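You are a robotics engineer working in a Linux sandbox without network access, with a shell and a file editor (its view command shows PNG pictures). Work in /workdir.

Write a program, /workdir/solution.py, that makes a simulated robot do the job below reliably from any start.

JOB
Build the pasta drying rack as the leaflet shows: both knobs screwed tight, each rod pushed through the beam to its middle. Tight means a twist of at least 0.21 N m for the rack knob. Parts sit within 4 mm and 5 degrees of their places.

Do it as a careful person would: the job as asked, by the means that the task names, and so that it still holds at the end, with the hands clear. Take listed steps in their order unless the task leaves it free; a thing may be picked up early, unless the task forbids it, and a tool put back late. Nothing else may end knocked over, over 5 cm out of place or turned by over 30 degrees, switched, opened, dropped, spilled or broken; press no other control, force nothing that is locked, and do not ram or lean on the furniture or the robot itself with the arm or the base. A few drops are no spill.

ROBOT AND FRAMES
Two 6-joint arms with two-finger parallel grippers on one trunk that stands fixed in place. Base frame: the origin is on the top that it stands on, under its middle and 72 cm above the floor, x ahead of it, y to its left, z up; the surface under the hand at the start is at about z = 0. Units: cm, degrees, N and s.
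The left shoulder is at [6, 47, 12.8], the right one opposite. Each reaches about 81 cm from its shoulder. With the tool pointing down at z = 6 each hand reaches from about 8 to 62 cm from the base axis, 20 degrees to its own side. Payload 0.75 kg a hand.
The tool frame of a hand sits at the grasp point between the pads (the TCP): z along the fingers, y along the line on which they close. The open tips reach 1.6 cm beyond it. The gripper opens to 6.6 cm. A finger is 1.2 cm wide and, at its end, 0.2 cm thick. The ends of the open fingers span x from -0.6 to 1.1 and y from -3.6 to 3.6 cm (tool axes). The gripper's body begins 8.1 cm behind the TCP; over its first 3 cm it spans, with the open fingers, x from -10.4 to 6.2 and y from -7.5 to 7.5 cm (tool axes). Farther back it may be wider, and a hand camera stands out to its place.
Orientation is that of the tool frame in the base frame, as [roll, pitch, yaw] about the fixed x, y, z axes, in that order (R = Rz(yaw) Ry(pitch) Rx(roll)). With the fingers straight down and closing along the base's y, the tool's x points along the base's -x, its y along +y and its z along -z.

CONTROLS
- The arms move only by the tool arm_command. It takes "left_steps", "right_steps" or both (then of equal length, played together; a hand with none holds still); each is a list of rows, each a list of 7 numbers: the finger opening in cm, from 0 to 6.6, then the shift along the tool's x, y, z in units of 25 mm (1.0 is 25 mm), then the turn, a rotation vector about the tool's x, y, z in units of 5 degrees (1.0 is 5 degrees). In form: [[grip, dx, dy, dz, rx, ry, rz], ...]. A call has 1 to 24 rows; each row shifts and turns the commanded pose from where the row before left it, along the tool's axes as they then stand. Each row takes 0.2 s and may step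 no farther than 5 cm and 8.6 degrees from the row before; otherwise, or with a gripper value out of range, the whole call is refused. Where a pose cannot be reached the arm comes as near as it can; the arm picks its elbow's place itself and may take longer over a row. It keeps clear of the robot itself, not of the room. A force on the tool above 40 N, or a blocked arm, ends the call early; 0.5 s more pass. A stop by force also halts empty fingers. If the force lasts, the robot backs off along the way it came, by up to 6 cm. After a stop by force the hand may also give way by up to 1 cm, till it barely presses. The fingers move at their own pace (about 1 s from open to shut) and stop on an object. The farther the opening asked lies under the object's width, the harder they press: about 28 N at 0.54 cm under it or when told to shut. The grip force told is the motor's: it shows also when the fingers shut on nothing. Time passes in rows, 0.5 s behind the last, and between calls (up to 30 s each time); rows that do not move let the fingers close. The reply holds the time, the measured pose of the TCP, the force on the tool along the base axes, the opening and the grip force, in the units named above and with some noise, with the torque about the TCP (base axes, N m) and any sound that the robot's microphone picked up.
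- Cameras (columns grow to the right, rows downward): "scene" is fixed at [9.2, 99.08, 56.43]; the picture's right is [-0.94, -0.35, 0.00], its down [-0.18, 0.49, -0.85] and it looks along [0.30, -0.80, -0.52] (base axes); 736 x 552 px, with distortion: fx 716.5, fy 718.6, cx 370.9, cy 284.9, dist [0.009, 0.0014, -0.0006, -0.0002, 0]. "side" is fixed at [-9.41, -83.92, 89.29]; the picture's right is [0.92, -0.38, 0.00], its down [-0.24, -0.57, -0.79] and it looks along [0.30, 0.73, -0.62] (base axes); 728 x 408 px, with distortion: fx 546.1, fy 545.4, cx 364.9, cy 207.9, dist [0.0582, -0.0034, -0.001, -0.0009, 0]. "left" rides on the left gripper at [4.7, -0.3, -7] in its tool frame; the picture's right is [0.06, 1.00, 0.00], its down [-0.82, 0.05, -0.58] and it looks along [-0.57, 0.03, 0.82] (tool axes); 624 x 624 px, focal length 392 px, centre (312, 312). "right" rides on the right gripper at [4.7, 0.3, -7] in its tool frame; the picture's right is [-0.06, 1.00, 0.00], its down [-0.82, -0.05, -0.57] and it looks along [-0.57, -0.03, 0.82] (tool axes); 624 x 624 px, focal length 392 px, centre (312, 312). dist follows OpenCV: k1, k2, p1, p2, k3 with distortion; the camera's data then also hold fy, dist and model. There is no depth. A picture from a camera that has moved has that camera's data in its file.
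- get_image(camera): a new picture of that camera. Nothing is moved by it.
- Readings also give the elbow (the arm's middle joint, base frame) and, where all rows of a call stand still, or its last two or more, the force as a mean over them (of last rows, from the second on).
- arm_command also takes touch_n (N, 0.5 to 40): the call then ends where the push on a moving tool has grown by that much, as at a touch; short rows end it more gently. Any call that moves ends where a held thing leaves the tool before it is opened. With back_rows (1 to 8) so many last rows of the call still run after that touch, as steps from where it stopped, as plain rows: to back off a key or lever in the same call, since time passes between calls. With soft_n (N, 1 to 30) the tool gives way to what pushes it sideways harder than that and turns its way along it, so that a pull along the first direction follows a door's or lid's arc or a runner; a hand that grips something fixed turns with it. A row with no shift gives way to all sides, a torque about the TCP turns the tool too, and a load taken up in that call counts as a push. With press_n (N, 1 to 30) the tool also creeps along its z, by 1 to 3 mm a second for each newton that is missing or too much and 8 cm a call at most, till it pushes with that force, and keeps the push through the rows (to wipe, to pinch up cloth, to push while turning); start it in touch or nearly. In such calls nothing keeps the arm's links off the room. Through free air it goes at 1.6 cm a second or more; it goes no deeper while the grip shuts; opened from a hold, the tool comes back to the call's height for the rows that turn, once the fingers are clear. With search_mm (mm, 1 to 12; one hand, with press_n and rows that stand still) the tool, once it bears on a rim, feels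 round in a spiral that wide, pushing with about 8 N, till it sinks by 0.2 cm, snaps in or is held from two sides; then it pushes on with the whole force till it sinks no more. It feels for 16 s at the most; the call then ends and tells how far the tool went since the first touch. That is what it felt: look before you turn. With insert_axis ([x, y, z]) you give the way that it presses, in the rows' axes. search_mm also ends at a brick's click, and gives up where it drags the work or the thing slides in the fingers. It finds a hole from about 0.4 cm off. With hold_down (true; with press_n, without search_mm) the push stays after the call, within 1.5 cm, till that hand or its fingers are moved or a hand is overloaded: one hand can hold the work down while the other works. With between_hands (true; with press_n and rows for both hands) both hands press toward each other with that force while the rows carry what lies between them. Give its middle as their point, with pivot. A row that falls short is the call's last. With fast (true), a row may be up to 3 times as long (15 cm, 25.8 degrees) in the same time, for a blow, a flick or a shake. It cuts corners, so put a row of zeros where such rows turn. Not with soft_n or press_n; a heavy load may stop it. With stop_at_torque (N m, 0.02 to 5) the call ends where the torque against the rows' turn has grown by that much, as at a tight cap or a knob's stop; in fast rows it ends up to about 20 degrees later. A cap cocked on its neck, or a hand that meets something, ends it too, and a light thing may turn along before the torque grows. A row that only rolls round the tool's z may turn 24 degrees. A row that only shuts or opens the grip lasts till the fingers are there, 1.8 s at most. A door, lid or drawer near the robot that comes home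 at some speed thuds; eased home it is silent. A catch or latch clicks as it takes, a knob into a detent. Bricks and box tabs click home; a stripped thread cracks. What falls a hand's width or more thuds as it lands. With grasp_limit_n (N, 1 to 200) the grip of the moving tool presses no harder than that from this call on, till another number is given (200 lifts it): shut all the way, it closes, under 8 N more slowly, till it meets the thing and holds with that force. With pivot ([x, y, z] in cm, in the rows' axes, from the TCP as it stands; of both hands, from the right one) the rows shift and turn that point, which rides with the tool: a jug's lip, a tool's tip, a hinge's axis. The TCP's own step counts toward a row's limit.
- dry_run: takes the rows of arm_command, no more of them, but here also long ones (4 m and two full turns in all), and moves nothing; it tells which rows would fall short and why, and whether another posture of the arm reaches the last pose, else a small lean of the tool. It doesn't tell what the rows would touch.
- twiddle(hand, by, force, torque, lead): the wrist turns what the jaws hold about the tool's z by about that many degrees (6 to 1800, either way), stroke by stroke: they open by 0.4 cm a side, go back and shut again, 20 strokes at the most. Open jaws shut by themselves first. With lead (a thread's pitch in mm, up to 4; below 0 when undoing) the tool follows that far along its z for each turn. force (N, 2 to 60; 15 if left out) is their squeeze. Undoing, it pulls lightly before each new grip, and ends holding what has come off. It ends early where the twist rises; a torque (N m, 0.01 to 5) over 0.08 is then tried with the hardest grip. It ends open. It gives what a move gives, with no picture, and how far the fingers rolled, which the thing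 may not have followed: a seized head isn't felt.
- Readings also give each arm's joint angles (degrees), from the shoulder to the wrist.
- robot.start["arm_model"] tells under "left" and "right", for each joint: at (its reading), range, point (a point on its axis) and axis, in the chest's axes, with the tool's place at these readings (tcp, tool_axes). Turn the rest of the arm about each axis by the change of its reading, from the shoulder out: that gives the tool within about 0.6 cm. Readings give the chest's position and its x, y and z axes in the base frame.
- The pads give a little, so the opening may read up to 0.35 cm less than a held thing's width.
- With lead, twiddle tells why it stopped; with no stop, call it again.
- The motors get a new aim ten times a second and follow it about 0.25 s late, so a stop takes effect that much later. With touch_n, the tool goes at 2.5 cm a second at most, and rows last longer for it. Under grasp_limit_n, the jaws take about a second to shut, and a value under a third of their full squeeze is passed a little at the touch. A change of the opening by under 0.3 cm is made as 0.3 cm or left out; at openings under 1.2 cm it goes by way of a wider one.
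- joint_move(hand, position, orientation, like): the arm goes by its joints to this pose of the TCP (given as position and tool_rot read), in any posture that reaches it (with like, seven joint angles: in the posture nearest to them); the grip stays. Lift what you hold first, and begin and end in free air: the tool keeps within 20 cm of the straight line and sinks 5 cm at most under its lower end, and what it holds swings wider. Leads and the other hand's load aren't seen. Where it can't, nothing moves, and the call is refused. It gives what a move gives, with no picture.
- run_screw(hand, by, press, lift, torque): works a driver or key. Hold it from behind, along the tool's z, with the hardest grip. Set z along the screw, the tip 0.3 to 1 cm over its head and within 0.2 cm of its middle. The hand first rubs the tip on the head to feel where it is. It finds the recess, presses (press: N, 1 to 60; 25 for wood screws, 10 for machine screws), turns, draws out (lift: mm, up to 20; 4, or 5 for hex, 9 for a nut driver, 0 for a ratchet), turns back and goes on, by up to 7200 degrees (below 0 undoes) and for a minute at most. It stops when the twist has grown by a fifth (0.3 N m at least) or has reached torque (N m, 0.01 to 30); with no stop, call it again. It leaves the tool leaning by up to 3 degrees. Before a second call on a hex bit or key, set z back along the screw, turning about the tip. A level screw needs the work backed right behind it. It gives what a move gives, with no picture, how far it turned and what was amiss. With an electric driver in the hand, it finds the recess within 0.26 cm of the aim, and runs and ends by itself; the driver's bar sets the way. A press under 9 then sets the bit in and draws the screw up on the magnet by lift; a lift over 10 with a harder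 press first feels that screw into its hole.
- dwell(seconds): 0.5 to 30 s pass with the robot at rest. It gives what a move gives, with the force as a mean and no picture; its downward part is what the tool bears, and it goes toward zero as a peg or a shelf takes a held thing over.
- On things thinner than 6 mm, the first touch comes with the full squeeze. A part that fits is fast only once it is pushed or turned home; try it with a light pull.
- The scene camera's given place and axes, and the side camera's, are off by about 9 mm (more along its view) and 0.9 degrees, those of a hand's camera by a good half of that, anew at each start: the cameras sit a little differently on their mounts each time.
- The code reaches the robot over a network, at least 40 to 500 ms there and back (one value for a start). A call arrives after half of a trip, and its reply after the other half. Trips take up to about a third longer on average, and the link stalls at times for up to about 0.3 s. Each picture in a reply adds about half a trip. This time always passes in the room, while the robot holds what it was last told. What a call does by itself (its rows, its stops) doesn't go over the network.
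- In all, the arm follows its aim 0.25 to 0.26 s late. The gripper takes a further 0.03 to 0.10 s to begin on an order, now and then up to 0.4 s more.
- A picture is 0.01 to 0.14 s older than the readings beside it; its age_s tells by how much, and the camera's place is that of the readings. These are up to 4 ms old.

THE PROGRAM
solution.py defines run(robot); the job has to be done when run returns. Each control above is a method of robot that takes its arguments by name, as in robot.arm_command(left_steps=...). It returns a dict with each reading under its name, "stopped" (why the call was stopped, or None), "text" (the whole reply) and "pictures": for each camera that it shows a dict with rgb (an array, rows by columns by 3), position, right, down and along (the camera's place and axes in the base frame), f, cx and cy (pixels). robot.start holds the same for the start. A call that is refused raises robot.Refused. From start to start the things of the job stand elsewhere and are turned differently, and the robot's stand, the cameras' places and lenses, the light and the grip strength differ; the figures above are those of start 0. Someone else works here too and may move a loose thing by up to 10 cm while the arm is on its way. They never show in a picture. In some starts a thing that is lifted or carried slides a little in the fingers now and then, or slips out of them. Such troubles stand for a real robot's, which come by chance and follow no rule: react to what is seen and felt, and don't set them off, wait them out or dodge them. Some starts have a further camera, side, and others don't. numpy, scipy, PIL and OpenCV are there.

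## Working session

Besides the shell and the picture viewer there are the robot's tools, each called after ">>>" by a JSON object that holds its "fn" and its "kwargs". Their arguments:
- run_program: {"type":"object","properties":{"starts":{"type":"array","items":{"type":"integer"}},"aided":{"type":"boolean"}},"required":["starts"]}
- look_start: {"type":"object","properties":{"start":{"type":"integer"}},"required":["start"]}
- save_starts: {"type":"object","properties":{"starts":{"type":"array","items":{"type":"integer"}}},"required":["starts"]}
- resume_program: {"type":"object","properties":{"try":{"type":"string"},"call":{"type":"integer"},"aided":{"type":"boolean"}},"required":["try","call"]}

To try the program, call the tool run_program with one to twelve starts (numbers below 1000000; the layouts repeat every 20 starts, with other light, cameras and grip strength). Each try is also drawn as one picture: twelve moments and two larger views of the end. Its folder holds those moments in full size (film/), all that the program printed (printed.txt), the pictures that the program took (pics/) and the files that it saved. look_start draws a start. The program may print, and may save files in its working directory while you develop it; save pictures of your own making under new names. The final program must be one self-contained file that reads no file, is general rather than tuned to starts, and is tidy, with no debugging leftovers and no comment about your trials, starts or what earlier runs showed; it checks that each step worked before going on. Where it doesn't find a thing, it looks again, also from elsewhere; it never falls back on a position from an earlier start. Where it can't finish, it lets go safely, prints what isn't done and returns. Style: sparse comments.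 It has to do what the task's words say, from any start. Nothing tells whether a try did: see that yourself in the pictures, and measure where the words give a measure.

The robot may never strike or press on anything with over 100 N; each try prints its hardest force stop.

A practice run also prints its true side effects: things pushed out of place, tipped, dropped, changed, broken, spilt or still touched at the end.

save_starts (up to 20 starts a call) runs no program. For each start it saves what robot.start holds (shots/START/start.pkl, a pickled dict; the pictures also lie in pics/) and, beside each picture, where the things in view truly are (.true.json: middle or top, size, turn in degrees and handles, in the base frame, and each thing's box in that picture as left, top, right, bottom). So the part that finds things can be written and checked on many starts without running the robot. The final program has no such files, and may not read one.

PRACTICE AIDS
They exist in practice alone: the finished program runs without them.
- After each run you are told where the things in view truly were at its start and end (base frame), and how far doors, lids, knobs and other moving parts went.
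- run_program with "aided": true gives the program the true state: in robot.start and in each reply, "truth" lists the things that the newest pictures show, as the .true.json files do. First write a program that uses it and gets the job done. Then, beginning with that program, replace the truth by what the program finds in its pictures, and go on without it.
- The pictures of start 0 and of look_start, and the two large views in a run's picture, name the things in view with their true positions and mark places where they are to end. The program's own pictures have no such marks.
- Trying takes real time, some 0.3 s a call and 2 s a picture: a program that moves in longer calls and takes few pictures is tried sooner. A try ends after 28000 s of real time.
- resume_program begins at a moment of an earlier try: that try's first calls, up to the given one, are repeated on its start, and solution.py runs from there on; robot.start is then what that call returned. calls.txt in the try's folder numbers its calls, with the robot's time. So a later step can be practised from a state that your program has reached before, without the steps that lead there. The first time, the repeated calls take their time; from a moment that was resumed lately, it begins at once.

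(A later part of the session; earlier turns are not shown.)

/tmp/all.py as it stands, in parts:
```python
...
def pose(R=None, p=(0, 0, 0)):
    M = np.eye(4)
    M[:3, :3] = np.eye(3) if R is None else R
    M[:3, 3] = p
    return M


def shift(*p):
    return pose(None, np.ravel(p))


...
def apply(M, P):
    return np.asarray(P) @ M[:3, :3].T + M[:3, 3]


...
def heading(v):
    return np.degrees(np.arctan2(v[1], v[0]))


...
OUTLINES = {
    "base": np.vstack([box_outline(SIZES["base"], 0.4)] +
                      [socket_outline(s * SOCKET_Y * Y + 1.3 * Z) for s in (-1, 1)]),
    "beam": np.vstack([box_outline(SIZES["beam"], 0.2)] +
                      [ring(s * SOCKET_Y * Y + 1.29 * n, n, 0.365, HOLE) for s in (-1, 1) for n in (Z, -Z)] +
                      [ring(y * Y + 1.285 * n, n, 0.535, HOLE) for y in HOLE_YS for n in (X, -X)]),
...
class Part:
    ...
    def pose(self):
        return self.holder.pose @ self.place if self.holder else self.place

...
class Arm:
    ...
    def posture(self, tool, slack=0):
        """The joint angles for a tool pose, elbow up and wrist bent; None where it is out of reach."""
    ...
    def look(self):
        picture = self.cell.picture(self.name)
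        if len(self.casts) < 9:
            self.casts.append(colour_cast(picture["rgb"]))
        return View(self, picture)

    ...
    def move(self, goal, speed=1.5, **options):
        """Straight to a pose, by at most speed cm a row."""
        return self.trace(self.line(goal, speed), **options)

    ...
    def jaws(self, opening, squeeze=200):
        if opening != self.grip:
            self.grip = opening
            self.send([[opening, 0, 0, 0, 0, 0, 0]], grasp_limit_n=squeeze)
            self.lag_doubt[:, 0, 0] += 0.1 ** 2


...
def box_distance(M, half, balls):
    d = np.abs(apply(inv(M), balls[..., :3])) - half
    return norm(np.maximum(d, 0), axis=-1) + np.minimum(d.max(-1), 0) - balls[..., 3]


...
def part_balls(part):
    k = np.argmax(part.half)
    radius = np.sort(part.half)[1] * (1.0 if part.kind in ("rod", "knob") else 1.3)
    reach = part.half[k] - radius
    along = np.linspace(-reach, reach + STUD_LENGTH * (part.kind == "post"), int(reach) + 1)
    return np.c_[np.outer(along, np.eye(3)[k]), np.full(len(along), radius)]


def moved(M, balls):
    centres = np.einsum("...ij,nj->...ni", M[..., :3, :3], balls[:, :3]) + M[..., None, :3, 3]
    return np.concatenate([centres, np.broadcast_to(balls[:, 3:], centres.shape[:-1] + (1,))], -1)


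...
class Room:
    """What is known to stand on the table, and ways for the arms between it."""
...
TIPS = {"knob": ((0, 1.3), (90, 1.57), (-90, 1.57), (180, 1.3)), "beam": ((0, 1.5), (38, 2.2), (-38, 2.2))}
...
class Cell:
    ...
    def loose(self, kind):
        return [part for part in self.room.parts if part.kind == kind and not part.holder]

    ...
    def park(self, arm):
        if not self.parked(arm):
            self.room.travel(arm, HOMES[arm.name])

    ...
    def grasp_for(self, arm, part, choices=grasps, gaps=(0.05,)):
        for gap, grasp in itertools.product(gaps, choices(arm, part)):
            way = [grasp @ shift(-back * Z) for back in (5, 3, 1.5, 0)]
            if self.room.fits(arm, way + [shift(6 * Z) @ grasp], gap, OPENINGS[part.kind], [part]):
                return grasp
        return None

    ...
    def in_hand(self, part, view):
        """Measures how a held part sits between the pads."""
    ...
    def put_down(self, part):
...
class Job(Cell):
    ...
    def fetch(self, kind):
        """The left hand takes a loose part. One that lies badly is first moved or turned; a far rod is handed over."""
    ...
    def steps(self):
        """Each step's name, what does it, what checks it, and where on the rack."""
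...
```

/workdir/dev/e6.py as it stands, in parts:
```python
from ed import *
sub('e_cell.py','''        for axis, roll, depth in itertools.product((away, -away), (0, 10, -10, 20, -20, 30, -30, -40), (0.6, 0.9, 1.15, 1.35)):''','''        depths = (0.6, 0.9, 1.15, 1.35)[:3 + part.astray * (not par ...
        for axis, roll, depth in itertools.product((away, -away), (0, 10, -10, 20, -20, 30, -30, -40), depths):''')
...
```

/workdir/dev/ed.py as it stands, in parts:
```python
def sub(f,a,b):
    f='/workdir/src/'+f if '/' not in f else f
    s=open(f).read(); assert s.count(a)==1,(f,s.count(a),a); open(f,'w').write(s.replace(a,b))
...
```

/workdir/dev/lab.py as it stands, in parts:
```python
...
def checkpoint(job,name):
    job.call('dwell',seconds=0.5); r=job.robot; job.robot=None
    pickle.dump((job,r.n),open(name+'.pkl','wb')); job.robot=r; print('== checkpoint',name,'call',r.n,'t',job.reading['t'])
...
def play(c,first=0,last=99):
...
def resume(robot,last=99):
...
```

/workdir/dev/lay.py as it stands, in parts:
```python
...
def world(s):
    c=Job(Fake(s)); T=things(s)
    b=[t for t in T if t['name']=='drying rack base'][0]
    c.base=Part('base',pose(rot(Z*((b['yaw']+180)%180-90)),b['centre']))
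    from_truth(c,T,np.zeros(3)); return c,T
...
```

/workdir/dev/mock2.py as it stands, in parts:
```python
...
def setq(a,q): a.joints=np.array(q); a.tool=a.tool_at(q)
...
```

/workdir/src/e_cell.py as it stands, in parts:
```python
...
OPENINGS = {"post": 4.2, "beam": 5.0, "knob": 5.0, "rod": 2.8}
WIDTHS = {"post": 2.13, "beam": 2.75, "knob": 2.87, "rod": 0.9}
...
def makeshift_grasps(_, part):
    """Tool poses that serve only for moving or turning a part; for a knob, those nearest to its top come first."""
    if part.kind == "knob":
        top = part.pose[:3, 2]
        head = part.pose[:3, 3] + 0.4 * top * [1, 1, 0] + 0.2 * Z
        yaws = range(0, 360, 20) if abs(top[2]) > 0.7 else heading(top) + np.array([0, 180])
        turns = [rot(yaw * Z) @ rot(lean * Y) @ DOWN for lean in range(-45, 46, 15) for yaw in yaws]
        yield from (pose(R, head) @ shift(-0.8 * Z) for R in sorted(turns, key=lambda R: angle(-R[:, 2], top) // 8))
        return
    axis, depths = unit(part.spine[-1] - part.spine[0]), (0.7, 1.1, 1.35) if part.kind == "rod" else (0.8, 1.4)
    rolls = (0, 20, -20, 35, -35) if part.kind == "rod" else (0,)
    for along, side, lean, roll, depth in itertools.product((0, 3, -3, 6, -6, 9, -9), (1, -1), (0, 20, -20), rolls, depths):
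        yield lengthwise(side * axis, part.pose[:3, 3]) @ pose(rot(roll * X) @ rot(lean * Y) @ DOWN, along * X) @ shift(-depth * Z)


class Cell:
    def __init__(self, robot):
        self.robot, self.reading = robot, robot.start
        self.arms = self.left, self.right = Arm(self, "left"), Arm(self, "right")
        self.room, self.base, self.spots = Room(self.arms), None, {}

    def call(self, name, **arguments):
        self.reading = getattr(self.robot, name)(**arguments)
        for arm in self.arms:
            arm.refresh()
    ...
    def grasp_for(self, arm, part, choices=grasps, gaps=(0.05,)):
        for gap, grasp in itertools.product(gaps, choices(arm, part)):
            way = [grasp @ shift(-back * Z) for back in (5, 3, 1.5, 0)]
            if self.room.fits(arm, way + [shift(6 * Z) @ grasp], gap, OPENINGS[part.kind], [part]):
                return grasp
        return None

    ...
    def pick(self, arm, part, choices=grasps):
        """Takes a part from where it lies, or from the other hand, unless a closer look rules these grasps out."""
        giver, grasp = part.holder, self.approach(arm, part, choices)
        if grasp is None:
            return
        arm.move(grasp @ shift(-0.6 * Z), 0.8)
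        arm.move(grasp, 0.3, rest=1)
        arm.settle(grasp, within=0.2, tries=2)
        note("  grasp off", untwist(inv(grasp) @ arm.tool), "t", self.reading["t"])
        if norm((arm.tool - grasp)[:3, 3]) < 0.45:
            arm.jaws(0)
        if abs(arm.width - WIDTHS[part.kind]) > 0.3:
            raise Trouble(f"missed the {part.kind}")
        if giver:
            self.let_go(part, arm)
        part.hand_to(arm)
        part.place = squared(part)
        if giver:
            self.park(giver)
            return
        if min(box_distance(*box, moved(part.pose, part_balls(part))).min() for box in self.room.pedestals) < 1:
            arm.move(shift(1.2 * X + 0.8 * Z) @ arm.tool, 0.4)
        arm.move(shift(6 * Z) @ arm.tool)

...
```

```bash
cd /workdir; cat dev/mock2.py; cat dev/mock.py; cat src/b_shapes.py | sed -n 1,130p
```

```text
import sys,time; sys.path.insert(0,'/workdir/dev')
import lab
from lay import *
class F:
    matched=type('D',(dict,),{'__missing__':lambda s,k:[0]})()
    def share(s,p): return 1
    def doubt(s,p): return np.zeros(6)
def setq(a,q): a.joints=np.array(q); a.tool=a.tool_at(q)
def drive(a,path,*x,**k):
    c=a.cell; c.minslack=min(c.minslack,*map(a.slack,path)); setq(a,path[-1])
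def jaws(a,o,*x):
    a.grip=o; a.width=o
    if o==0:
        near=min((p for p in a.cell.room.parts if p.kind!='base'),key=lambda p:box_distance(p.pose,p.half,np.r_[apply(a.tool,Z),0])); a.width=WIDTHS[near.kind]
def roll(a,d,s,**k):
    setq(a,a.joints+[0,0,0,0,0,d]); a.torque=.5; return 'stop_at_torque' in k
Arm.anchor=lambda a,*x:None; Job.review_rods=lambda c:None
def inspect(c,kind,y):
    holder,place=c.seat(kind,y); d,dirs,_,_=INSPECTIONS[kind]; c.left.jaws(6.6); p=Part(kind,holder.pose@place)
    for x in dirs:
        c.look_at(c.left,p.spine,d,c.base.pose[:3,:3]@x,30)
        e=angle((holder.pose@place)[:3,3]-(c.left.tool@c.left.mount)[:3,3],c.base.pose[:3,:3]@x)
        if e>25: c.log.append(f'{kind}{e:.0f}')
    if kind=="rod": c.post_observer(y)
    return np.zeros(6)
Job.inspect=inspect
def look(a):
    v=Dummy(); v.tool=a.tool; v.pose=a.tool@a.mount; return v
Arm.drive=drive; Arm.jaws=jaws; Arm.look=look; Arm.roll=roll
Cell.find_stud=Cell.find_top=lambda *a:None; Cell.call=lambda *a,**k:None; Cell.fit=lambda *a,**k:F()
def survey(c): pass
Cell.align=lambda *a,**k:F()
Cell.survey=survey
def sight_rod(c,rod,y,views,offs,least=0):
    c.tip_error=0
    if len(views)==2 and EARLY: offs=[min(offs[0],EARLY)]
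    rod.place=shift(offs[0],y,0); return True
Job.sight_rod=sight_rod; EARLY=0
po=Job.post_observer
def pob(c,y):
    po(c,y); cam=c.right.tool@c.right.mount; d=apply(c.beam.pose,y*Y)-cam[:3,3]; c.obs.append((norm(d),angle(d,c.base.pose[:3,:3]@(0,1,-.7))))
Job.post_observer=pob
offer=Job.offer
def of(c,r): c.log.append('H'); offer(c,r)
Job.offer=of
def n(*a):
    if a[0].strip() in('slide',) and np.ndim(a[1]): C.log.append(a[0].strip()[0]+' '.join(str(np.round(x,1)) for x in a[1:]))
    if a[0].strip()=='rolls': C.log.append('%s/%d'%(a[2],a[1]))
lab.note=n
route=Room.route
def rt(room,arm,goal,m):
    r=route(room,arm,goal,m)
    if r is None: C.log.append('NOWAY%g'%m)
    return r
Room.route=rt

import copy
kind=sys.argv[1]
def n(*a):
    if a[0].strip()=='put': C.log.append('put(g%g %d,%d z%.1f l%d)'%(a[2],*a[3][:2],a[4][2],a[5]))
lab.note=n
pick=Cell.pick
def pk(c,arm,part,choices=grasps): c.log.append(arm.name[0]+choices.__name__[0]); pick(c,arm,part,choices)
Cell.pick=pk
for s in map(int,sys.argv[2:]):
    c,T=world(s); C=c; c.log=[]; c.obs=[]; c.minslack=99; rng=np.random.default_rng(s)
    for a in c.arms: setq(a,a.posture(HOMES[a.name]))
    for name,step,check,*w in list(c.steps())[1:{'beam':5,'knob':7}[kind]]: step(*w)
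    c.park(c.left); c0=c
    for k in range(4):
        c=C=copy.deepcopy(c0); c.log=[]; t0=time.time(); p=c.loose(kind)[0]
        while 1:
            if kind=='knob':
                p.place=shift(rng.uniform(8,48),rng.uniform(-20,55),1.2); p.place=attitudes(p)[[1,rng.integers(2,26)][k%2]]
            else:
                p.place=pose(rot(rng.normal()*20*Z),(rng.uniform(15,48),rng.uniform(5,45),1.4)); p.place=attitudes(p)[1]
            B=[o.box for o in c.room.parts if o is not p]+c.room.pedestals+list(c.room.fixtures.values())
            if min(box_distance(*b,moved(p.pose,part_balls(p))).min() for b in B)>0: break
        at=p.pose[:3,3].round(),p.pose[:3,2].round(1)
        try: c.fetch(kind)
        except Trouble as e: c.log.append(f'FAIL {e}')
        print(s,*at,'%.0fs'%(time.time()-t0),*c.log,flush=True)
import sys,time; sys.path.insert(0,'/workdir/dev')
import lab
from lay import *
class F:
    matched=type('D',(dict,),{'__missing__':lambda s,k:[0]})()
    def share(s,p): return 1
    def doubt(s,p): return np.zeros(6)
def setq(a,q): a.joints=np.array(q); a.tool=a.tool_at(q)
def drive(a,path,*x,**k):
    c=a.cell; c.minslack=min(c.minslack,*map(a.slack,path)); setq(a,path[-1])
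def jaws(a,o,*x):
    a.grip=o; a.width=o
    if o==0:
        near=min((p for p in a.cell.room.parts if p.kind!='base'),key=lambda p:box_distance(p.pose,p.half,np.r_[apply(a.tool,Z),0])); a.width=WIDTHS[near.kind]
def roll(a,d,s,**k):
    setq(a,a.joints+[0,0,0,0,0,d]); a.torque=.5; return 'stop_at_torque' in k
Arm.anchor=lambda a,*x:None; Job.review_rods=lambda c:None
def inspect(c,kind,y):
    holder,place=c.seat(kind,y); d,dirs,_,_=INSPECTIONS[kind]; c.left.jaws(6.6); p=Part(kind,holder.pose@place)
    for x in dirs:
        c.look_at(c.left,p.spine,d,c.base.pose[:3,:3]@x,30)
        e=angle((holder.pose@place)[:3,3]-(c.left.tool@c.left.mount)[:3,3],c.base.pose[:3,:3]@x)
        if e>25: c.log.append(f'{kind}{e:.0f}')
    if kind=="rod": c.post_observer(y)
    return np.zeros(6)
Job.inspect=inspect
def look(a):
    v=Dummy(); v.tool=a.tool; v.pose=a.tool@a.mount; return v
Arm.drive=drive; Arm.jaws=jaws; Arm.look=look; Arm.roll=roll
Cell.find_stud=Cell.find_top=lambda *a:None; Cell.call=lambda *a,**k:None; Cell.fit=lambda *a,**k:F()
def survey(c): pass
Cell.align=lambda *a,**k:F()
Cell.survey=survey
def sight_rod(c,rod,y,views,offs,least=0):
    c.tip_error=0
    if len(views)==2 and EARLY: offs=[min(offs[0],EARLY)]
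    rod.place=shift(offs[0],y,0); return True
Job.sight_rod=sight_rod; EARLY=0
po=Job.post_observer
def pob(c,y):
    po(c,y); cam=c.right.tool@c.right.mount; d=apply(c.beam.pose,y*Y)-cam[:3,3]; c.obs.append((norm(d),angle(d,c.base.pose[:3,:3]@(0,1,-.7))))
Job.post_observer=pob
offer=Job.offer
def of(c,r): c.log.append('H'); offer(c,r)
Job.offer=of
def n(*a):
    if a[0].strip() in('slide',) and np.ndim(a[1]): C.log.append(a[0].strip()[0]+' '.join(str(np.round(x,1)) for x in a[1:]))
    if a[0].strip()=='rolls': C.log.append('%s/%d'%(a[2],a[1]))
lab.note=n
route=Room.route
def rt(room,arm,goal,m):
    r=route(room,arm,goal,m)
    if r is None: C.log.append('NOWAY%g'%m)
    return r
Room.route=rt
for s in (map(int,sys.argv[1:]) if sys.argv[1:] else range(20)):
    c,T=world(s); C=c; c.log=[]; c.obs=[]; c.minslack=99; t0=time.time()
    for a in c.arms: setq(a,a.posture(HOMES[a.name]))
    if len([p for p in c.room.parts if p.kind=='rod'])<7: print(s,'few parts',len(c.room.parts))
    for name,step,check,*w in c.steps():
        if name=='calibration': continue
        try: step(*w); assert not check or check(*w)
        except Trouble as e: c.log.append(f'FAIL {name}: {e}'); break
    print(s,'%.0fs'%(time.time()-t0),'slack %.0f'%c.minslack,np.max(c.obs or [(0,0)],0).round(),*c.log,flush=True)


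# Outlines. A row holds: point, tangent, the normals of the two faces that meet, rounding, kind.

WOOD, SOCKET, HOLE, RED, PLAIN = range(5)


def edge(a, b, rounding, n1, n2, kind, step=0.4):
    count = max(4, int(norm(b - a) / step))
    points = a + np.outer((np.arange(count) + 0.5) / count, b - a)
    return np.hstack([points, np.tile(np.r_[unit(b - a), n1, n2, rounding, kind], (count, 1))])


def box_outline(size, rounding, centre=(0, 0, 0)):
    half, axes, rows = np.array(size) / 2 - rounding, np.eye(3), []
    for k, s, t in itertools.product(range(3), (-1, 1), (-1, 1)):
        n1, n2 = s * axes[k - 1], t * axes[k - 2]
        middle, along = centre + half * (n1 + n2), half * axes[k]
        rows.append(edge(middle - along, middle + along, rounding, n1, n2, WOOD, 0.4 if half[k] > 3 else 0.2))
    return np.vstack(rows)


def socket_outline(centre):
    rows = []
    for n in (X, -X, Y, -Y):
        middle, along = centre - n * 1.33 - Z * 0.2, np.cross(n, Z) * 0.9
        rows.append(edge(middle - along, middle + along, 0.2, Z, n, SOCKET, 0.15))
    return np.vstack(rows)


def ring(centre, axis, radius, kind, rounding=0.0, count=16, span=(0, 90)):
    """A round edge. It shows where its normal is tipped toward the axis by an angle within the span."""
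    u = unit(np.cross(axis, [0.3, 0.5, 0.8]))
    a = np.arange(count) * 2 * np.pi / count
    out = np.outer(np.cos(a), u) + np.outer(np.sin(a), np.cross(axis, u))
    n1, n2 = (np.cos(b) * out + np.sin(b) * axis for b in np.radians([span[0] + 90, span[1] - 90]))
    return np.hstack([centre + radius * out, np.cross(axis, out), n1, -n2 if kind == HOLE else n2, np.tile([rounding, kind], (count, 1))])


def cylinder_outline(a, b, radius, kind, step=0.4):
    return np.vstack([edge(a, b, radius, 0 * X, 0 * X, kind, step), edge(b, a, radius, 0 * X, 0 * X, kind, step)])


def placed(M, rows):
    return np.hstack([apply(M, rows[:, :3]), rows[:, 3:12] @ np.kron(np.eye(3), M[:3, :3].T), rows[:, 12:]])


def contour(rows, eye):
    """The outline's points as seen from eye, their outward normals, and which of them show."""
    point, tangent, n1, n2, rounding, kind = rows[:, :3], rows[:, 3:6], rows[:, 6:9], rows[:, 9:12], rows[:, 12], rows[:, 13]
    sight = unit(eye - point)
    out = unit(np.cross(tangent, sight))
    out[np.sum(out * (n2 + n1 * (kind != HOLE)[:, None]), 1) < 0] *= -1
    face1, face2 = np.sum(sight * n1, 1), np.sum(sight * n2, 1)
    shows = (np.sum(out * n1, 1) > -0.01) & (np.sum(out * n2, 1) > -0.01)
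    shows = np.where(kind == HOLE, face1 > 0.72, shows)
    shows &= (kind != SOCKET) | (face1 > 0.3) & (face2 < -0.1)
    return point + rounding[:, None] * out, out, shows


SOCKET_Y, SOCKET_DEPTH = 14.0, 2.1
POST_LENGTH, STUD_LENGTH = 22.0, 3.9
HOLE_YS = 3.6 * np.arange(-3, 4)
ROD_LENGTH = 24.0

SIZES = {"base": (11, 32, 2.6), "beam": (2.8, 32, 2.8), "post": (2.2, 2.2, POST_LENGTH),
         "rod": (ROD_LENGTH, 1, 1), "knob": (3, 3, 2.4)}
OUTLINES = {
    "base": np.vstack([box_outline(SIZES["base"], 0.4)] +
                      [socket_outline(s * SOCKET_Y * Y + 1.3 * Z) for s in (-1, 1)]),
    "beam": np.vstack([box_outline(SIZES["beam"], 0.2)] +
                      [ring(s * SOCKET_Y * Y + 1.29 * n, n, 0.365, HOLE) for s in (-1, 1) for n in (Z, -Z)] +
                      [ring(y * Y + 1.285 * n, n, 0.535, HOLE) for y in HOLE_YS for n in (X, -X)]),
    "post": box_outline(SIZES["post"], 0.15),
    "rod": np.vstack([cylinder_outline(-11.8 * X, 11.8 * X, 0.5, WOOD)] +
                     [ring(11.9 * n, n, 0.4, WOOD, 0.1, 24) for n in (X, -X)]),
    "knob": np.vstack([ring(0.89 * Z, Z, 1.14, RED, 0.33, 48), cylinder_outline(-0.05 * Z, 0.89 * Z, 1.47, RED, 0.2),
                       ring(-0.05 * Z, -Z, 1.24, RED, 0.23, 48, (0, 35)), ring(-1.07 * Z, -Z, 0.93, RED, 0.1, 32, (27, 90)),
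                       ring(-1.17 * Z, -Z, 0.33, HOLE, 0, 24)]),
}


class Part:
    """A rigid part. Its place is kept in the frame of its holder: an arm, another part, or none."""

    def __init__(self, kind, place):
        self.kind, self.place, self.holder = kind, place, None
        self.half, self.outline = np.array(SIZES[kind]) / 2, OUTLINES[kind]

    @property
    def pose(self):
        return self.holder.pose @ self.place if self.holder else self.place

    @pose.setter
    def pose(self, M):
        self.place = inv(self.holder.pose) @ M if self.holder else M

    @property
    def box(self):
        stud = Z * STUD_LENGTH / 2 * (self.kind == "post")
        return self.pose @ shift(stud), self.half + stud

    @property
    def spine(self):
        """Points along its length."""
        return apply(self.pose, np.outer(np.linspace(-1, 1, 5), self.half * np.eye(3)[np.argmax(self.half)]))

    @property
    def ghost(self):
        """Last known in mid-air, with nothing to hold it."""
        return not self.holder and self.place[2, 3] > 6

    @property
    def astray(self):
        """Not lying at the height at which its kind is laid out."""
        return np.abs(self.spine[:, 2] - LEVELS[self.kind][0]).max() > 0.35

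    def hand_to(self, holder):
        M = self.pose
        self.holder = holder
        self.pose = M

    def lines_up(self, eye, points):
        """Which points of its own frame are seen behind this part, and which against it."""
        ray = points - eye
        ray[np.abs(ray) < 1e-9] = 1e-9
        t = (np.array([-1, 1])[:, None, None] * (self.half + 0.1) - eye) / ray
        enter, leave = t.min(0).max(1), t.max(0).min(1)
        hit, nearer = (enter < leave) & (leave > 0), enter < 1 - 0.3 / norm(ray, axis=1)
        return hit & nearer, hit & ~nearer
```

```bash
cd /workdir; cp -r src old/src_066; cat dev/ed.py; cat > dev/mock3.py <<'EOF'
import sys
src=open('/workdir/dev/mock2.py').read().split('import copy')[0]; exec(src)
import copy
kind=sys.argv[1]
for s in map(int,sys.argv[2:]):
    c,T=world(s); C=c; c.log=[]; c.obs=[]; c.minslack=99; rng=np.random.default_rng(s)
    for a in c.arms: setq(a,a.posture(HOMES[a.name]))
    for name,step,check,*w in list(c.steps())[1:{'post':3,'beam':5,'knob':7,'rod':10}[kind]]: step(*w)
    c.park(c.left); c.park(c.right); p=c.loose(kind)[0]; out=[]; t0=time.time()
    for k in range(14):
        while 1:
            at=apply(c.base.pose,(rng.uniform(-14,14),rng.uniform(-12,12)*(1+(kind!='beam')),0)); yaw=heading(c.base.pose[:3,0])+rng.normal()*(8 if kind=='beam' else 40)
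            R=rot(yaw*Z)@(rot(90*X) if kind=='post' else np.eye(3))
            p.place=pose(R,(*at[:2],{'beam':1.4,'knob':1.2,'post':1.1,'rod':.5}[kind]))
            B=[o.box for o in c.room.parts if o is not p]+c.room.pedestals+list(c.room.fixtures.values())
            balls=moved(p.pose,part_balls(p)); balls[:,3]=np.sort(p.half)[1]
            g=min(box_distance(*b,balls).min() for b in B)
            if 0<g<1.5: break
        r='-'
        for tag,arm,ch in (('G',c.left,grasps),('m',c.left,makeshift_grasps),('r',c.right,makeshift_grasps)):
            if c.grasp_for(arm,p,ch) is not None: r=tag; break
        out.append(r+('%+.1f'%(g*np.sign(apply(inv(c.base.pose),at)[0])) if r=='-' else ''))
    print(s,'%.0fs'%(time.time()-t0),*out,flush=True)
EOF
(python dev/mock3.py beam 0 2 5 7 > /tmp/a.txt 2>&1 &  python dev/mock3.py knob 0 2 5 7 > /tmp/b.txt 2>&1; wait); cat /tmp/a.txt /tmp/b.txt; (python dev/mock3.py post 0 2 5 > /tmp/a.txt 2>&1 &  python dev/mock3.py rod 0 2 > /tmp/b.txt 2>&1; wait); cat /tmp/a.txt /tmp/b.txt
```

```text
def sub(f,a,b):
    f='/workdir/src/'+f if '/' not in f else f
    s=open(f).read(); assert s.count(a)==1,(f,s.count(a),a); open(f,'w').write(s.replace(a,b))
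def cut(f,a,b,new):
    f='/workdir/src/'+f; s=open(f).read(); i=s.index(a); j=s.index(b,i) if b else len(s); open(f,'w').write(s[:i]+new+s[j:])
0 1s G m m m G G G G m -+0.5 m G G m
2 0s m G G G G G G G m m G G G m
5 1s m G -+1.2 m G m G m G m G --0.6 --0.8 G
7 1s m G m -+0.4 G m G G --0.4 m G m --0.0 G
0 2s --0.7 m G -+1.3 m m m --0.5 m m -+0.7 m m m
2 1s m m m -+0.4 G G G G m G m -+0.5 G m
5 1s G G m G G m G G G -+0.9 m m G -+1.0
7 1s G m G m G G m G G r G m r G
0 0s G m G G m G m m G G G G G G
2 0s G G G G G G G G G G G G G m
5 0s G G G G m G G G m G G G G m
0 3s m G G G m r G G m m G G G G
2 3s G m G m G m G G m m G G G -+1.0
```

```bash
cd /workdir; python - <<'EOF'
import sys; sys.path.insert(0,'dev')
from ed import *
sub('e_cell.py','''class Cell:
''','''def opening_for(part, choices):
    return OPENINGS[part.kind] if choices is grasps else WIDTHS[part.kind] + 0.9


class Cell:
''')
sub('e_cell.py','way + [shift(6 * Z) @ grasp], gap, OPENINGS[part.kind], [part])','way + [shift(6 * Z) @ grasp], gap, opening_for(part, choices), [part])')
sub('e_cell.py','''        arm.move(grasp @ shift(-0.6 * Z), 0.8)
''','''        arm.jaws(opening_for(part, choices))
        arm.move(grasp @ shift(-0.6 * Z), 0.8)
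''')
sub('e_cell.py','''(0.7, 1.1, 1.35) if part.kind == "rod" else (0.8, 1.4)
''','''(0.7, 1.1, 1.35) if part.kind == "rod" else (0.8, 1.4, 1.9)
''')
sub('e_cell.py','''    for along, side, lean, roll, depth in itertools.product((0, 3, -3, 6, -6, 9, -9), (1, -1), (0, 20, -20), rolls, depths):
''','''    spots = sorted((along for along in range(-12, 13, 3) if abs(along) < part.half.max() - 1), key=abs)
    for along, side, lean, roll, depth in itertools.product(spots, (1, -1), (0, 20, -20), rolls, depths):
''')
EOF
(python dev/mock3.py beam 0 2 5 7 > /tmp/a.txt 2>&1 &  python dev/mock3.py knob 0 2 5 7 > /tmp/b.txt 2>&1; wait); cat /tmp/a.txt /tmp/b.txt; (python dev/mock3.py post 0 2 5 > /tmp/a.txt 2>&1 &  python dev/mock3.py rod 0 2 > /tmp/b.txt 2>&1; wait); cat /tmp/a.txt /tmp/b.txt
```

```text
0 0s G m m m G G G G m m m G G m
2 0s m G G G G G G G m m G G G m
5 0s m G m m G m G m G m G m m G
7 1s m G m -+0.4 G m G G --0.4 m G m m G
0 1s --0.7 m G -+1.3 m m m m m m -+0.7 m m m
2 1s m m m -+0.4 G G G G m G m -+0.5 G m
5 1s G G m G G m G G G -+0.9 m m G -+1.0
7 1s G m G m G G m G G r G m r G
0 0s G m G G m G m m G G G G G G
2 0s G G G G G G G G G G G G G m
5 0s G G G G m G G G m G G G G m
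0 3s m G G G m r G G m m G G G G
2 3s G m G m G m G G m m G G G -+1.0
```

```bash
cd /workdir; cat > solution.py <<'EOF'
import sys,time; sys.path.insert(0,'/workdir/dev')
from lab import *
def run(robot):
    c,k=resume(robot)
    play(c,5,6)
EOF
```

```text
(no output)
```

>>> {"fn": "resume_program", "kwargs": {"try": "runs/066_start65", "call": 229}}

```text
start 65: the program ran to its end; ended at 744 s after 126 calls; force stops 0; side effects: none; picture: runs/067_start65/film.png
truly, at the start (base frame, cm): drying rack base middle [31.9, 17.5, 1.3], turned -94.0 degrees; drilled beam middle [43.8, 16.1, 1.4], turned 84.0 degrees; rack post middle [43.7, 48.8, 1.1], turned -100.0 degrees; rack post middle [34.2, 37.5, 1.1], turned -90.0 degrees; drying rod middle [30.9, -5.4, 1.7], turned -93.0 degrees; drying rod middle [30.0, -9.3, 1.7], turned -93.0 degrees; drying rod middle [30.3, -13.4, 1.7], turned -93.0 degrees; drying rod middle [30.5, -17.4, 1.7], turned -93.0 degrees; drying rod middle [29.7, -21.3, 1.7], turned -93.0 degrees; drying rod middle [29.7, -25.3, 1.7], turned -93.0 degrees; drying rod middle [29.0, -29.3, 1.7], turned -93.0 degrees; rack knob middle [19.3, 8.9, 1.2], turned -29.0 degrees; rack knob middle [15.5, 21.3, 1.2], turned 102.0 degrees; rod rest middle [30.0, -17.4, 1.0], turned -93.0 degrees; press barrel middle [32.0, -39.5, 4.8], turned -90.0 degrees; bronze pasta die middle [23.5, -39.0, 0.8], turned 0.0 degrees
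truly, at the end (base frame, cm): drying rack base middle [32.3, 25.2, 1.3], turned -94.0 degrees; drilled beam middle [32.3, 25.2, 23.9], turned -93.0 degrees; rack post middle [31.4, 11.2, 13.5], turned 177.0 degrees; rack post middle [33.2, 39.1, 13.5], turned 176.0 degrees; drying rod middle [30.9, -5.4, 1.7], turned -93.0 degrees; drying rod middle [30.0, -9.3, 1.7], turned -93.0 degrees; drying rod middle [30.3, -13.4, 1.7], turned -93.0 degrees; drying rod middle [30.5, -17.4, 1.7], turned -93.0 degrees; drying rod middle [29.7, -21.3, 1.7], turned -93.0 degrees; drying rod middle [29.7, -25.3, 1.7], turned -93.0 degrees; drying rod middle [29.0, -29.3, 1.7], turned -93.0 degrees; rack knob middle [19.3, 8.9, 1.2], turned -29.0 degrees; rack knob middle [15.5, 21.3, 1.2], turned 102.0 degrees; press barrel middle [32.0, -39.5, 4.8], turned -90.0 degrees; rod rest middle [30.0, -17.4, 1.0], turned -93.0 degrees; bronze pasta die middle [23.5, -39.0, 0.8], turned 0.0 degrees
```

```bash
cd /workdir; grep -v "found rod" runs/067_start65/printed.txt | cut -c1-200 | head -70
```

```text
from /workdir/runs/066_start65/c100.pkl
## the beam
f0   anchor left True [-0.02  0.    0.33  0.24  0.71  0.01]
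f1   rack 0.84 273 [ 0.01  0.03 -0.04  0.02  0.04  0.12]
f2   inspect post -14.0 202 0.86 0.07 [ 0.07 -0.03  0.04  0.01  0.18 -0.17]
f3   rack 0.85 225 [-0.15 -0.07 -0.02 -0.   -0.02 -0.15]
f4   inspect post 14.0 219 0.96 0.06 [ 0.02  0.01  0.02  0.04  0.12 -0.34]
f8   top beam [31, 29] 0 0.4 [ 0.    0.01  1.   21.82 31.56  3.66]
f12   top beam [59, 24] 0 0.35 [ 0.    0.    1.   21.97 31.19  1.67]
f14   locate beam 0.35 155 [ 0.   -0.21 -0.01  0.    0.   -0.01] 0.08
the beam: the beam is not where it was
f14   anchor right True [ 0.05 -0.01  0.51  0.74  0.66 -0.07]
f15   base 0.93 [ 0.07  0.03 -0.02 -0.01  0.01  0.16]
f18   found knob 0.98 [19.41  9.06  1.17]
f18   found knob 0.98 [15.53 21.49  1.18]
f21   found beam 0.99 [24.7  31.49  1.41]
f31   rack 0.94 202 [-0.    0.04 -0.02 -0.01  0.02 -0.02]
f33   inspect beam 0 59 0.18 0.13 [-0.08  0.04  1.15  0.06 -0.09 -0.52]
f34   rack 0.95 242 [ 0.08  0.04 -0.02  0.02  0.04 -0.01]
f35   inspect post -14.0 221 0.94 0.07 [ 0.06 -0.03  0.02  0.    0.18 -0.3 ]
f36   rack 0.94 244 [-0.12 -0.07 -0.03  0.   -0.01 -0.05]
f37   inspect post 14.0 220 0.97 0.06 [ 0.04  0.01  0.02  0.1   0.13 -0.4 ]
f39   top beam [334, 277] 0 0.99 [-0.   -0.    1.   24.73 31.48  1.43]
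f40   locate beam 0.99 310 [ 0.    0.    0.01  0.   -0.01 -0.  ] 0.06
f41   locate beam 0.98 112 [-0.02  0.03  0.01 -0.01  0.   -0.04] 0.08
f41   grasp off [ 0.1  -0.09 -0.1   0.09  0.35  0.29] t 638.2
f42   in hand beam 0.96 100 [-0.01  0.06 -0.   -0.09  0.02  0.3 ]
f42   put beam 2 [22.  32.   1.4] [0. 0. 1.] 0.37
f44   top beam [226, 180] 0 1.0 [ 0.   -0.    1.   21.98 32.01  1.43]
f45   locate beam 1.0 210 [-0.   -0.    0.01  0.    0.    0.  ] 0.06
f46   locate beam 1.0 117 [ 0.01 -0.03 -0.    0.03  0.    0.04] 0.11
f46   grasp off [ 0.04 -0.03  0.07  0.25 -0.   -0.02] t 676.1
f47   watch [   0.16    0.01    0.53 -116.38 -116.47   20.47] [32.35 25.46  1.3  -0.02 -0.01 -3.61]
f48   watch [   0.13    0.01    0.54 -116.39 -116.5    20.45] [32.36 25.41  1.29 -0.03 -0.02 -3.65]
f49   watch [   0.2     0.01    0.51 -116.39 -116.5    20.45] [32.38 25.52  1.3  -0.05 -0.02 -3.69]
f49   beam off [-0.07 -0.01  2.46  0.24  0.47 -0.07]
f50   rack 0.93 378 [-0.01 -0.   -0.09  0.02  0.13  0.19]
f52   inspect beam 0 421 0.94 0.04 [ 0.   -0.01  0.03  0.08  0.05  0.37]
== checkpoint c5 call 355 t 744.0
ALL DONE
real 187 cpu 9 t 744.0 


                                                                                                                                                                                                        
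```

```bash
cd /workdir; cat > solution.py <<'EOF'
import sys,time; sys.path.insert(0,'/workdir/dev')
from lab import *
import lab
def run(robot):
    c,k=resume(robot)
    c.room.pedestals=Room(c.arms).pedestals
    for p in c.room.parts: p.outline=OUTLINES[p.kind]
    arm,room=c.left,c.room
    beam=c.fetch('beam'); c.in_hand(beam,arm.look())
    keep=TIPS['beam']; TIPS['beam']=((52,2.2),(-52,2.2))
    c.put_down(beam); TIPS['beam']=keep; c.park(arm)
    checkpoint(c,'c100')
    play(c,5,6)
EOF
```

```text
(no output)
```

>>> {"fn": "resume_program", "kwargs": {"try": "runs/052_start65", "call": 206}}

```text
start 65: the program ran to its end; ended at 751 s after 154 calls; force stops 0; side effects: none; picture: runs/068_start65/film.png
truly, at the start (base frame, cm): drying rack base middle [31.9, 17.5, 1.3], turned -94.0 degrees; drilled beam middle [43.8, 16.1, 1.4], turned 84.0 degrees; rack post middle [43.7, 48.8, 1.1], turned -100.0 degrees; rack post middle [34.2, 37.5, 1.1], turned -90.0 degrees; drying rod middle [30.9, -5.4, 1.7], turned -93.0 degrees; drying rod middle [30.0, -9.3, 1.7], turned -93.0 degrees; drying rod middle [30.3, -13.4, 1.7], turned -93.0 degrees; drying rod middle [30.5, -17.4, 1.7], turned -93.0 degrees; drying rod middle [29.7, -21.3, 1.7], turned -93.0 degrees; drying rod middle [29.7, -25.3, 1.7], turned -93.0 degrees; drying rod middle [29.0, -29.3, 1.7], turned -93.0 degrees; rack knob middle [19.3, 8.9, 1.2], turned -29.0 degrees; rack knob middle [15.5, 21.3, 1.2], turned 102.0 degrees; rod rest middle [30.0, -17.4, 1.0], turned -93.0 degrees; press barrel middle [32.0, -39.5, 4.8], turned -90.0 degrees; bronze pasta die middle [23.5, -39.0, 0.8], turned 0.0 degrees
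truly, at the end (base frame, cm): drying rack base middle [32.3, 25.2, 1.3], turned -94.0 degrees; drilled beam middle [32.3, 25.3, 23.9], turned -94.0 degrees; rack post middle [31.4, 11.2, 13.5], turned 176.0 degrees; rack post middle [33.2, 39.1, 13.5], turned 176.0 degrees; drying rod middle [30.9, -5.4, 1.7], turned -93.0 degrees; drying rod middle [30.0, -9.3, 1.7], turned -93.0 degrees; drying rod middle [30.3, -13.4, 1.7], turned -93.0 degrees; drying rod middle [30.5, -17.4, 1.7], turned -93.0 degrees; drying rod middle [29.7, -21.3, 1.7], turned -93.0 degrees; drying rod middle [29.7, -25.3, 1.7], turned -93.0 degrees; drying rod middle [29.0, -29.3, 1.7], turned -93.0 degrees; rack knob middle [19.3, 8.9, 1.2], turned -29.0 degrees; rack knob middle [15.5, 21.3, 1.2], turned 102.0 degrees; press barrel middle [32.0, -39.5, 4.8], turned -90.0 degrees; rod rest middle [30.0, -17.4, 1.0], turned -93.0 degrees; bronze pasta die middle [23.5, -39.0, 0.8], turned 0.0 degrees
```

```bash
cd /workdir; grep -v "found rod" runs/068_start65/printed.txt | cut -c1-200 | head -70
```

```text
from /workdir/runs/052_start65/c4.pkl
f0   anchor left True [-0.2  -0.17  0.57 -1.02 -0.02 -0.35]
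f0   top beam [168, 140] 0 1.0 [-0.   -0.    1.   43.89 16.39  1.39]
f0   locate beam 1.0 156 [-0.  0. -0.  0.  0. -0.] 0.07
f0   locate beam 1.0 117 [ 0.02 -0.06  0.    0.01 -0.    0.07] 0.11
f0   grasp off [ 0.03  0.16 -0.04 -0.12 -0.25 -0.33] t 454.5
f0   in hand beam 0.89 85 [ 0.02 -0.22  0.01  0.05 -0.03 -0.19]
f0   put beam 2 [22.  32.   1.4] [0. 0. 1.] 54.7
== checkpoint c100 call 231 t 494.6
## the beam
f1   rack 0.89 291 [-0.    0.05 -0.04  0.01  0.05  0.06]
f2   inspect post -14.0 207 0.88 0.07 [ 0.04 -0.04  0.04  0.04  0.32 -0.32]
f2   anchor left True [ 0.12  0.15  0.2   0.04  0.45 -0.32]
f3   rack 0.95 276 [-0.08 -0.07 -0.05  0.02 -0.03  0.01]
f4   inspect post 14.0 217 0.95 0.06 [ 0.01  0.01  0.04  0.06  0.17 -0.32]
f8   top beam [36, 33] 0 0.43 [-0.    0.    1.   21.58 32.    1.4 ]
f12   top beam [59, 64] 0 0.43 [ 1.    0.01  0.01 21.6  31.72  1.57]
f14   locate beam 0.42 130 [-0.   -0.    0.    0.01 -0.    0.  ] 0.07
the beam: the beam is not where it was
f14   anchor right True [ 0.05 -0.01  0.51  0.74  0.66 -0.07]
f15   base 0.91 [ 0.02  0.02  0.   -0.    0.07  0.06]
f18   found knob 0.99 [15.54 21.51  1.18]
f18   found knob 0.98 [19.4   9.07  1.14]
f21   found beam 0.97 [24.29 31.35  1.42]
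f31   rack 0.98 165 [-0.    0.04 -0.07 -0.    0.05 -0.01]
f33   inspect beam 0 97 0.27 0.11 [-0.2   0.14  1.23  0.22  0.   -0.32]
f34   rack 0.97 251 [ 0.04  0.01 -0.    0.    0.01  0.01]
f35   inspect post -14.0 212 0.91 0.07 [ 0.07 -0.04  0.   -0.01  0.24 -0.29]
f36   rack 0.95 273 [-0.09 -0.06 -0.07  0.02 -0.04 -0.12]
f37   inspect post 14.0 219 0.96 0.06 [ 0.02  0.01  0.04  0.08  0.14 -0.33]
f39   top beam [237, 188] 0 0.97 [ 0.   -0.    1.   24.31 31.34  1.43]
f40   locate beam 0.97 217 [-0.    0.    0.   -0.01  0.01 -0.  ] 0.06
f41   locate beam 1.0 114 [-0.02  0.    0.02 -0.02  0.   -0.  ] 0.08
f41   grasp off [-0.03  0.07 -0.01 -0.09  0.09  0.39] t 640.9
f42   in hand beam 0.97 86 [-0.01  0.    0.   -0.19 -0.    0.15]
f42   put beam 2 [22.  32.   1.4] [0. 0. 1.] 0.03
f44   top beam [229, 180] 0 1.0 [ 0.   -0.    1.   21.8  32.03  1.41]
f45   locate beam 1.0 212 [-0. -0.  0.  0.  0. -0.] 0.06
f46   locate beam 1.0 119 [ 0.02 -0.03  0.01  0.02  0.    0.  ] 0.11
f46   grasp off [ 0.02  0.   -0.02 -0.27 -0.22  0.17] t 680.8
f47   watch [   0.22    0.03    0.63 -116.44 -116.27   20.4 ] [32.39 25.42  1.28 -0.03 -0.04 -3.67]
f48   watch [   0.27    0.03    0.61 -116.45 -116.32   20.37] [32.39 25.46  1.27 -0.06 -0.04 -3.7 ]
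f49   watch [   0.28    0.03    0.61 -116.49 -116.43   20.44] [32.41 25.45  1.29 -0.08 -0.04 -3.58]
f49   beam off [ 0.07  0.03  2.49  0.14 -0.02  0.02]
f49   anchor left True [-0.26 -0.11  0.06  0.18 -0.14  0.53]
f50   rack 0.94 394 [-0.08  0.02 -0.08  0.    0.09  0.04]
f52   inspect beam 0 388 0.91 0.04 [0.09 0.06 0.02 0.08 0.2  0.13]
== checkpoint c5 call 360 t 750.9
ALL DONE
real 213 cpu 14 t 750.9 


                                                                                                                                                                                                        
```

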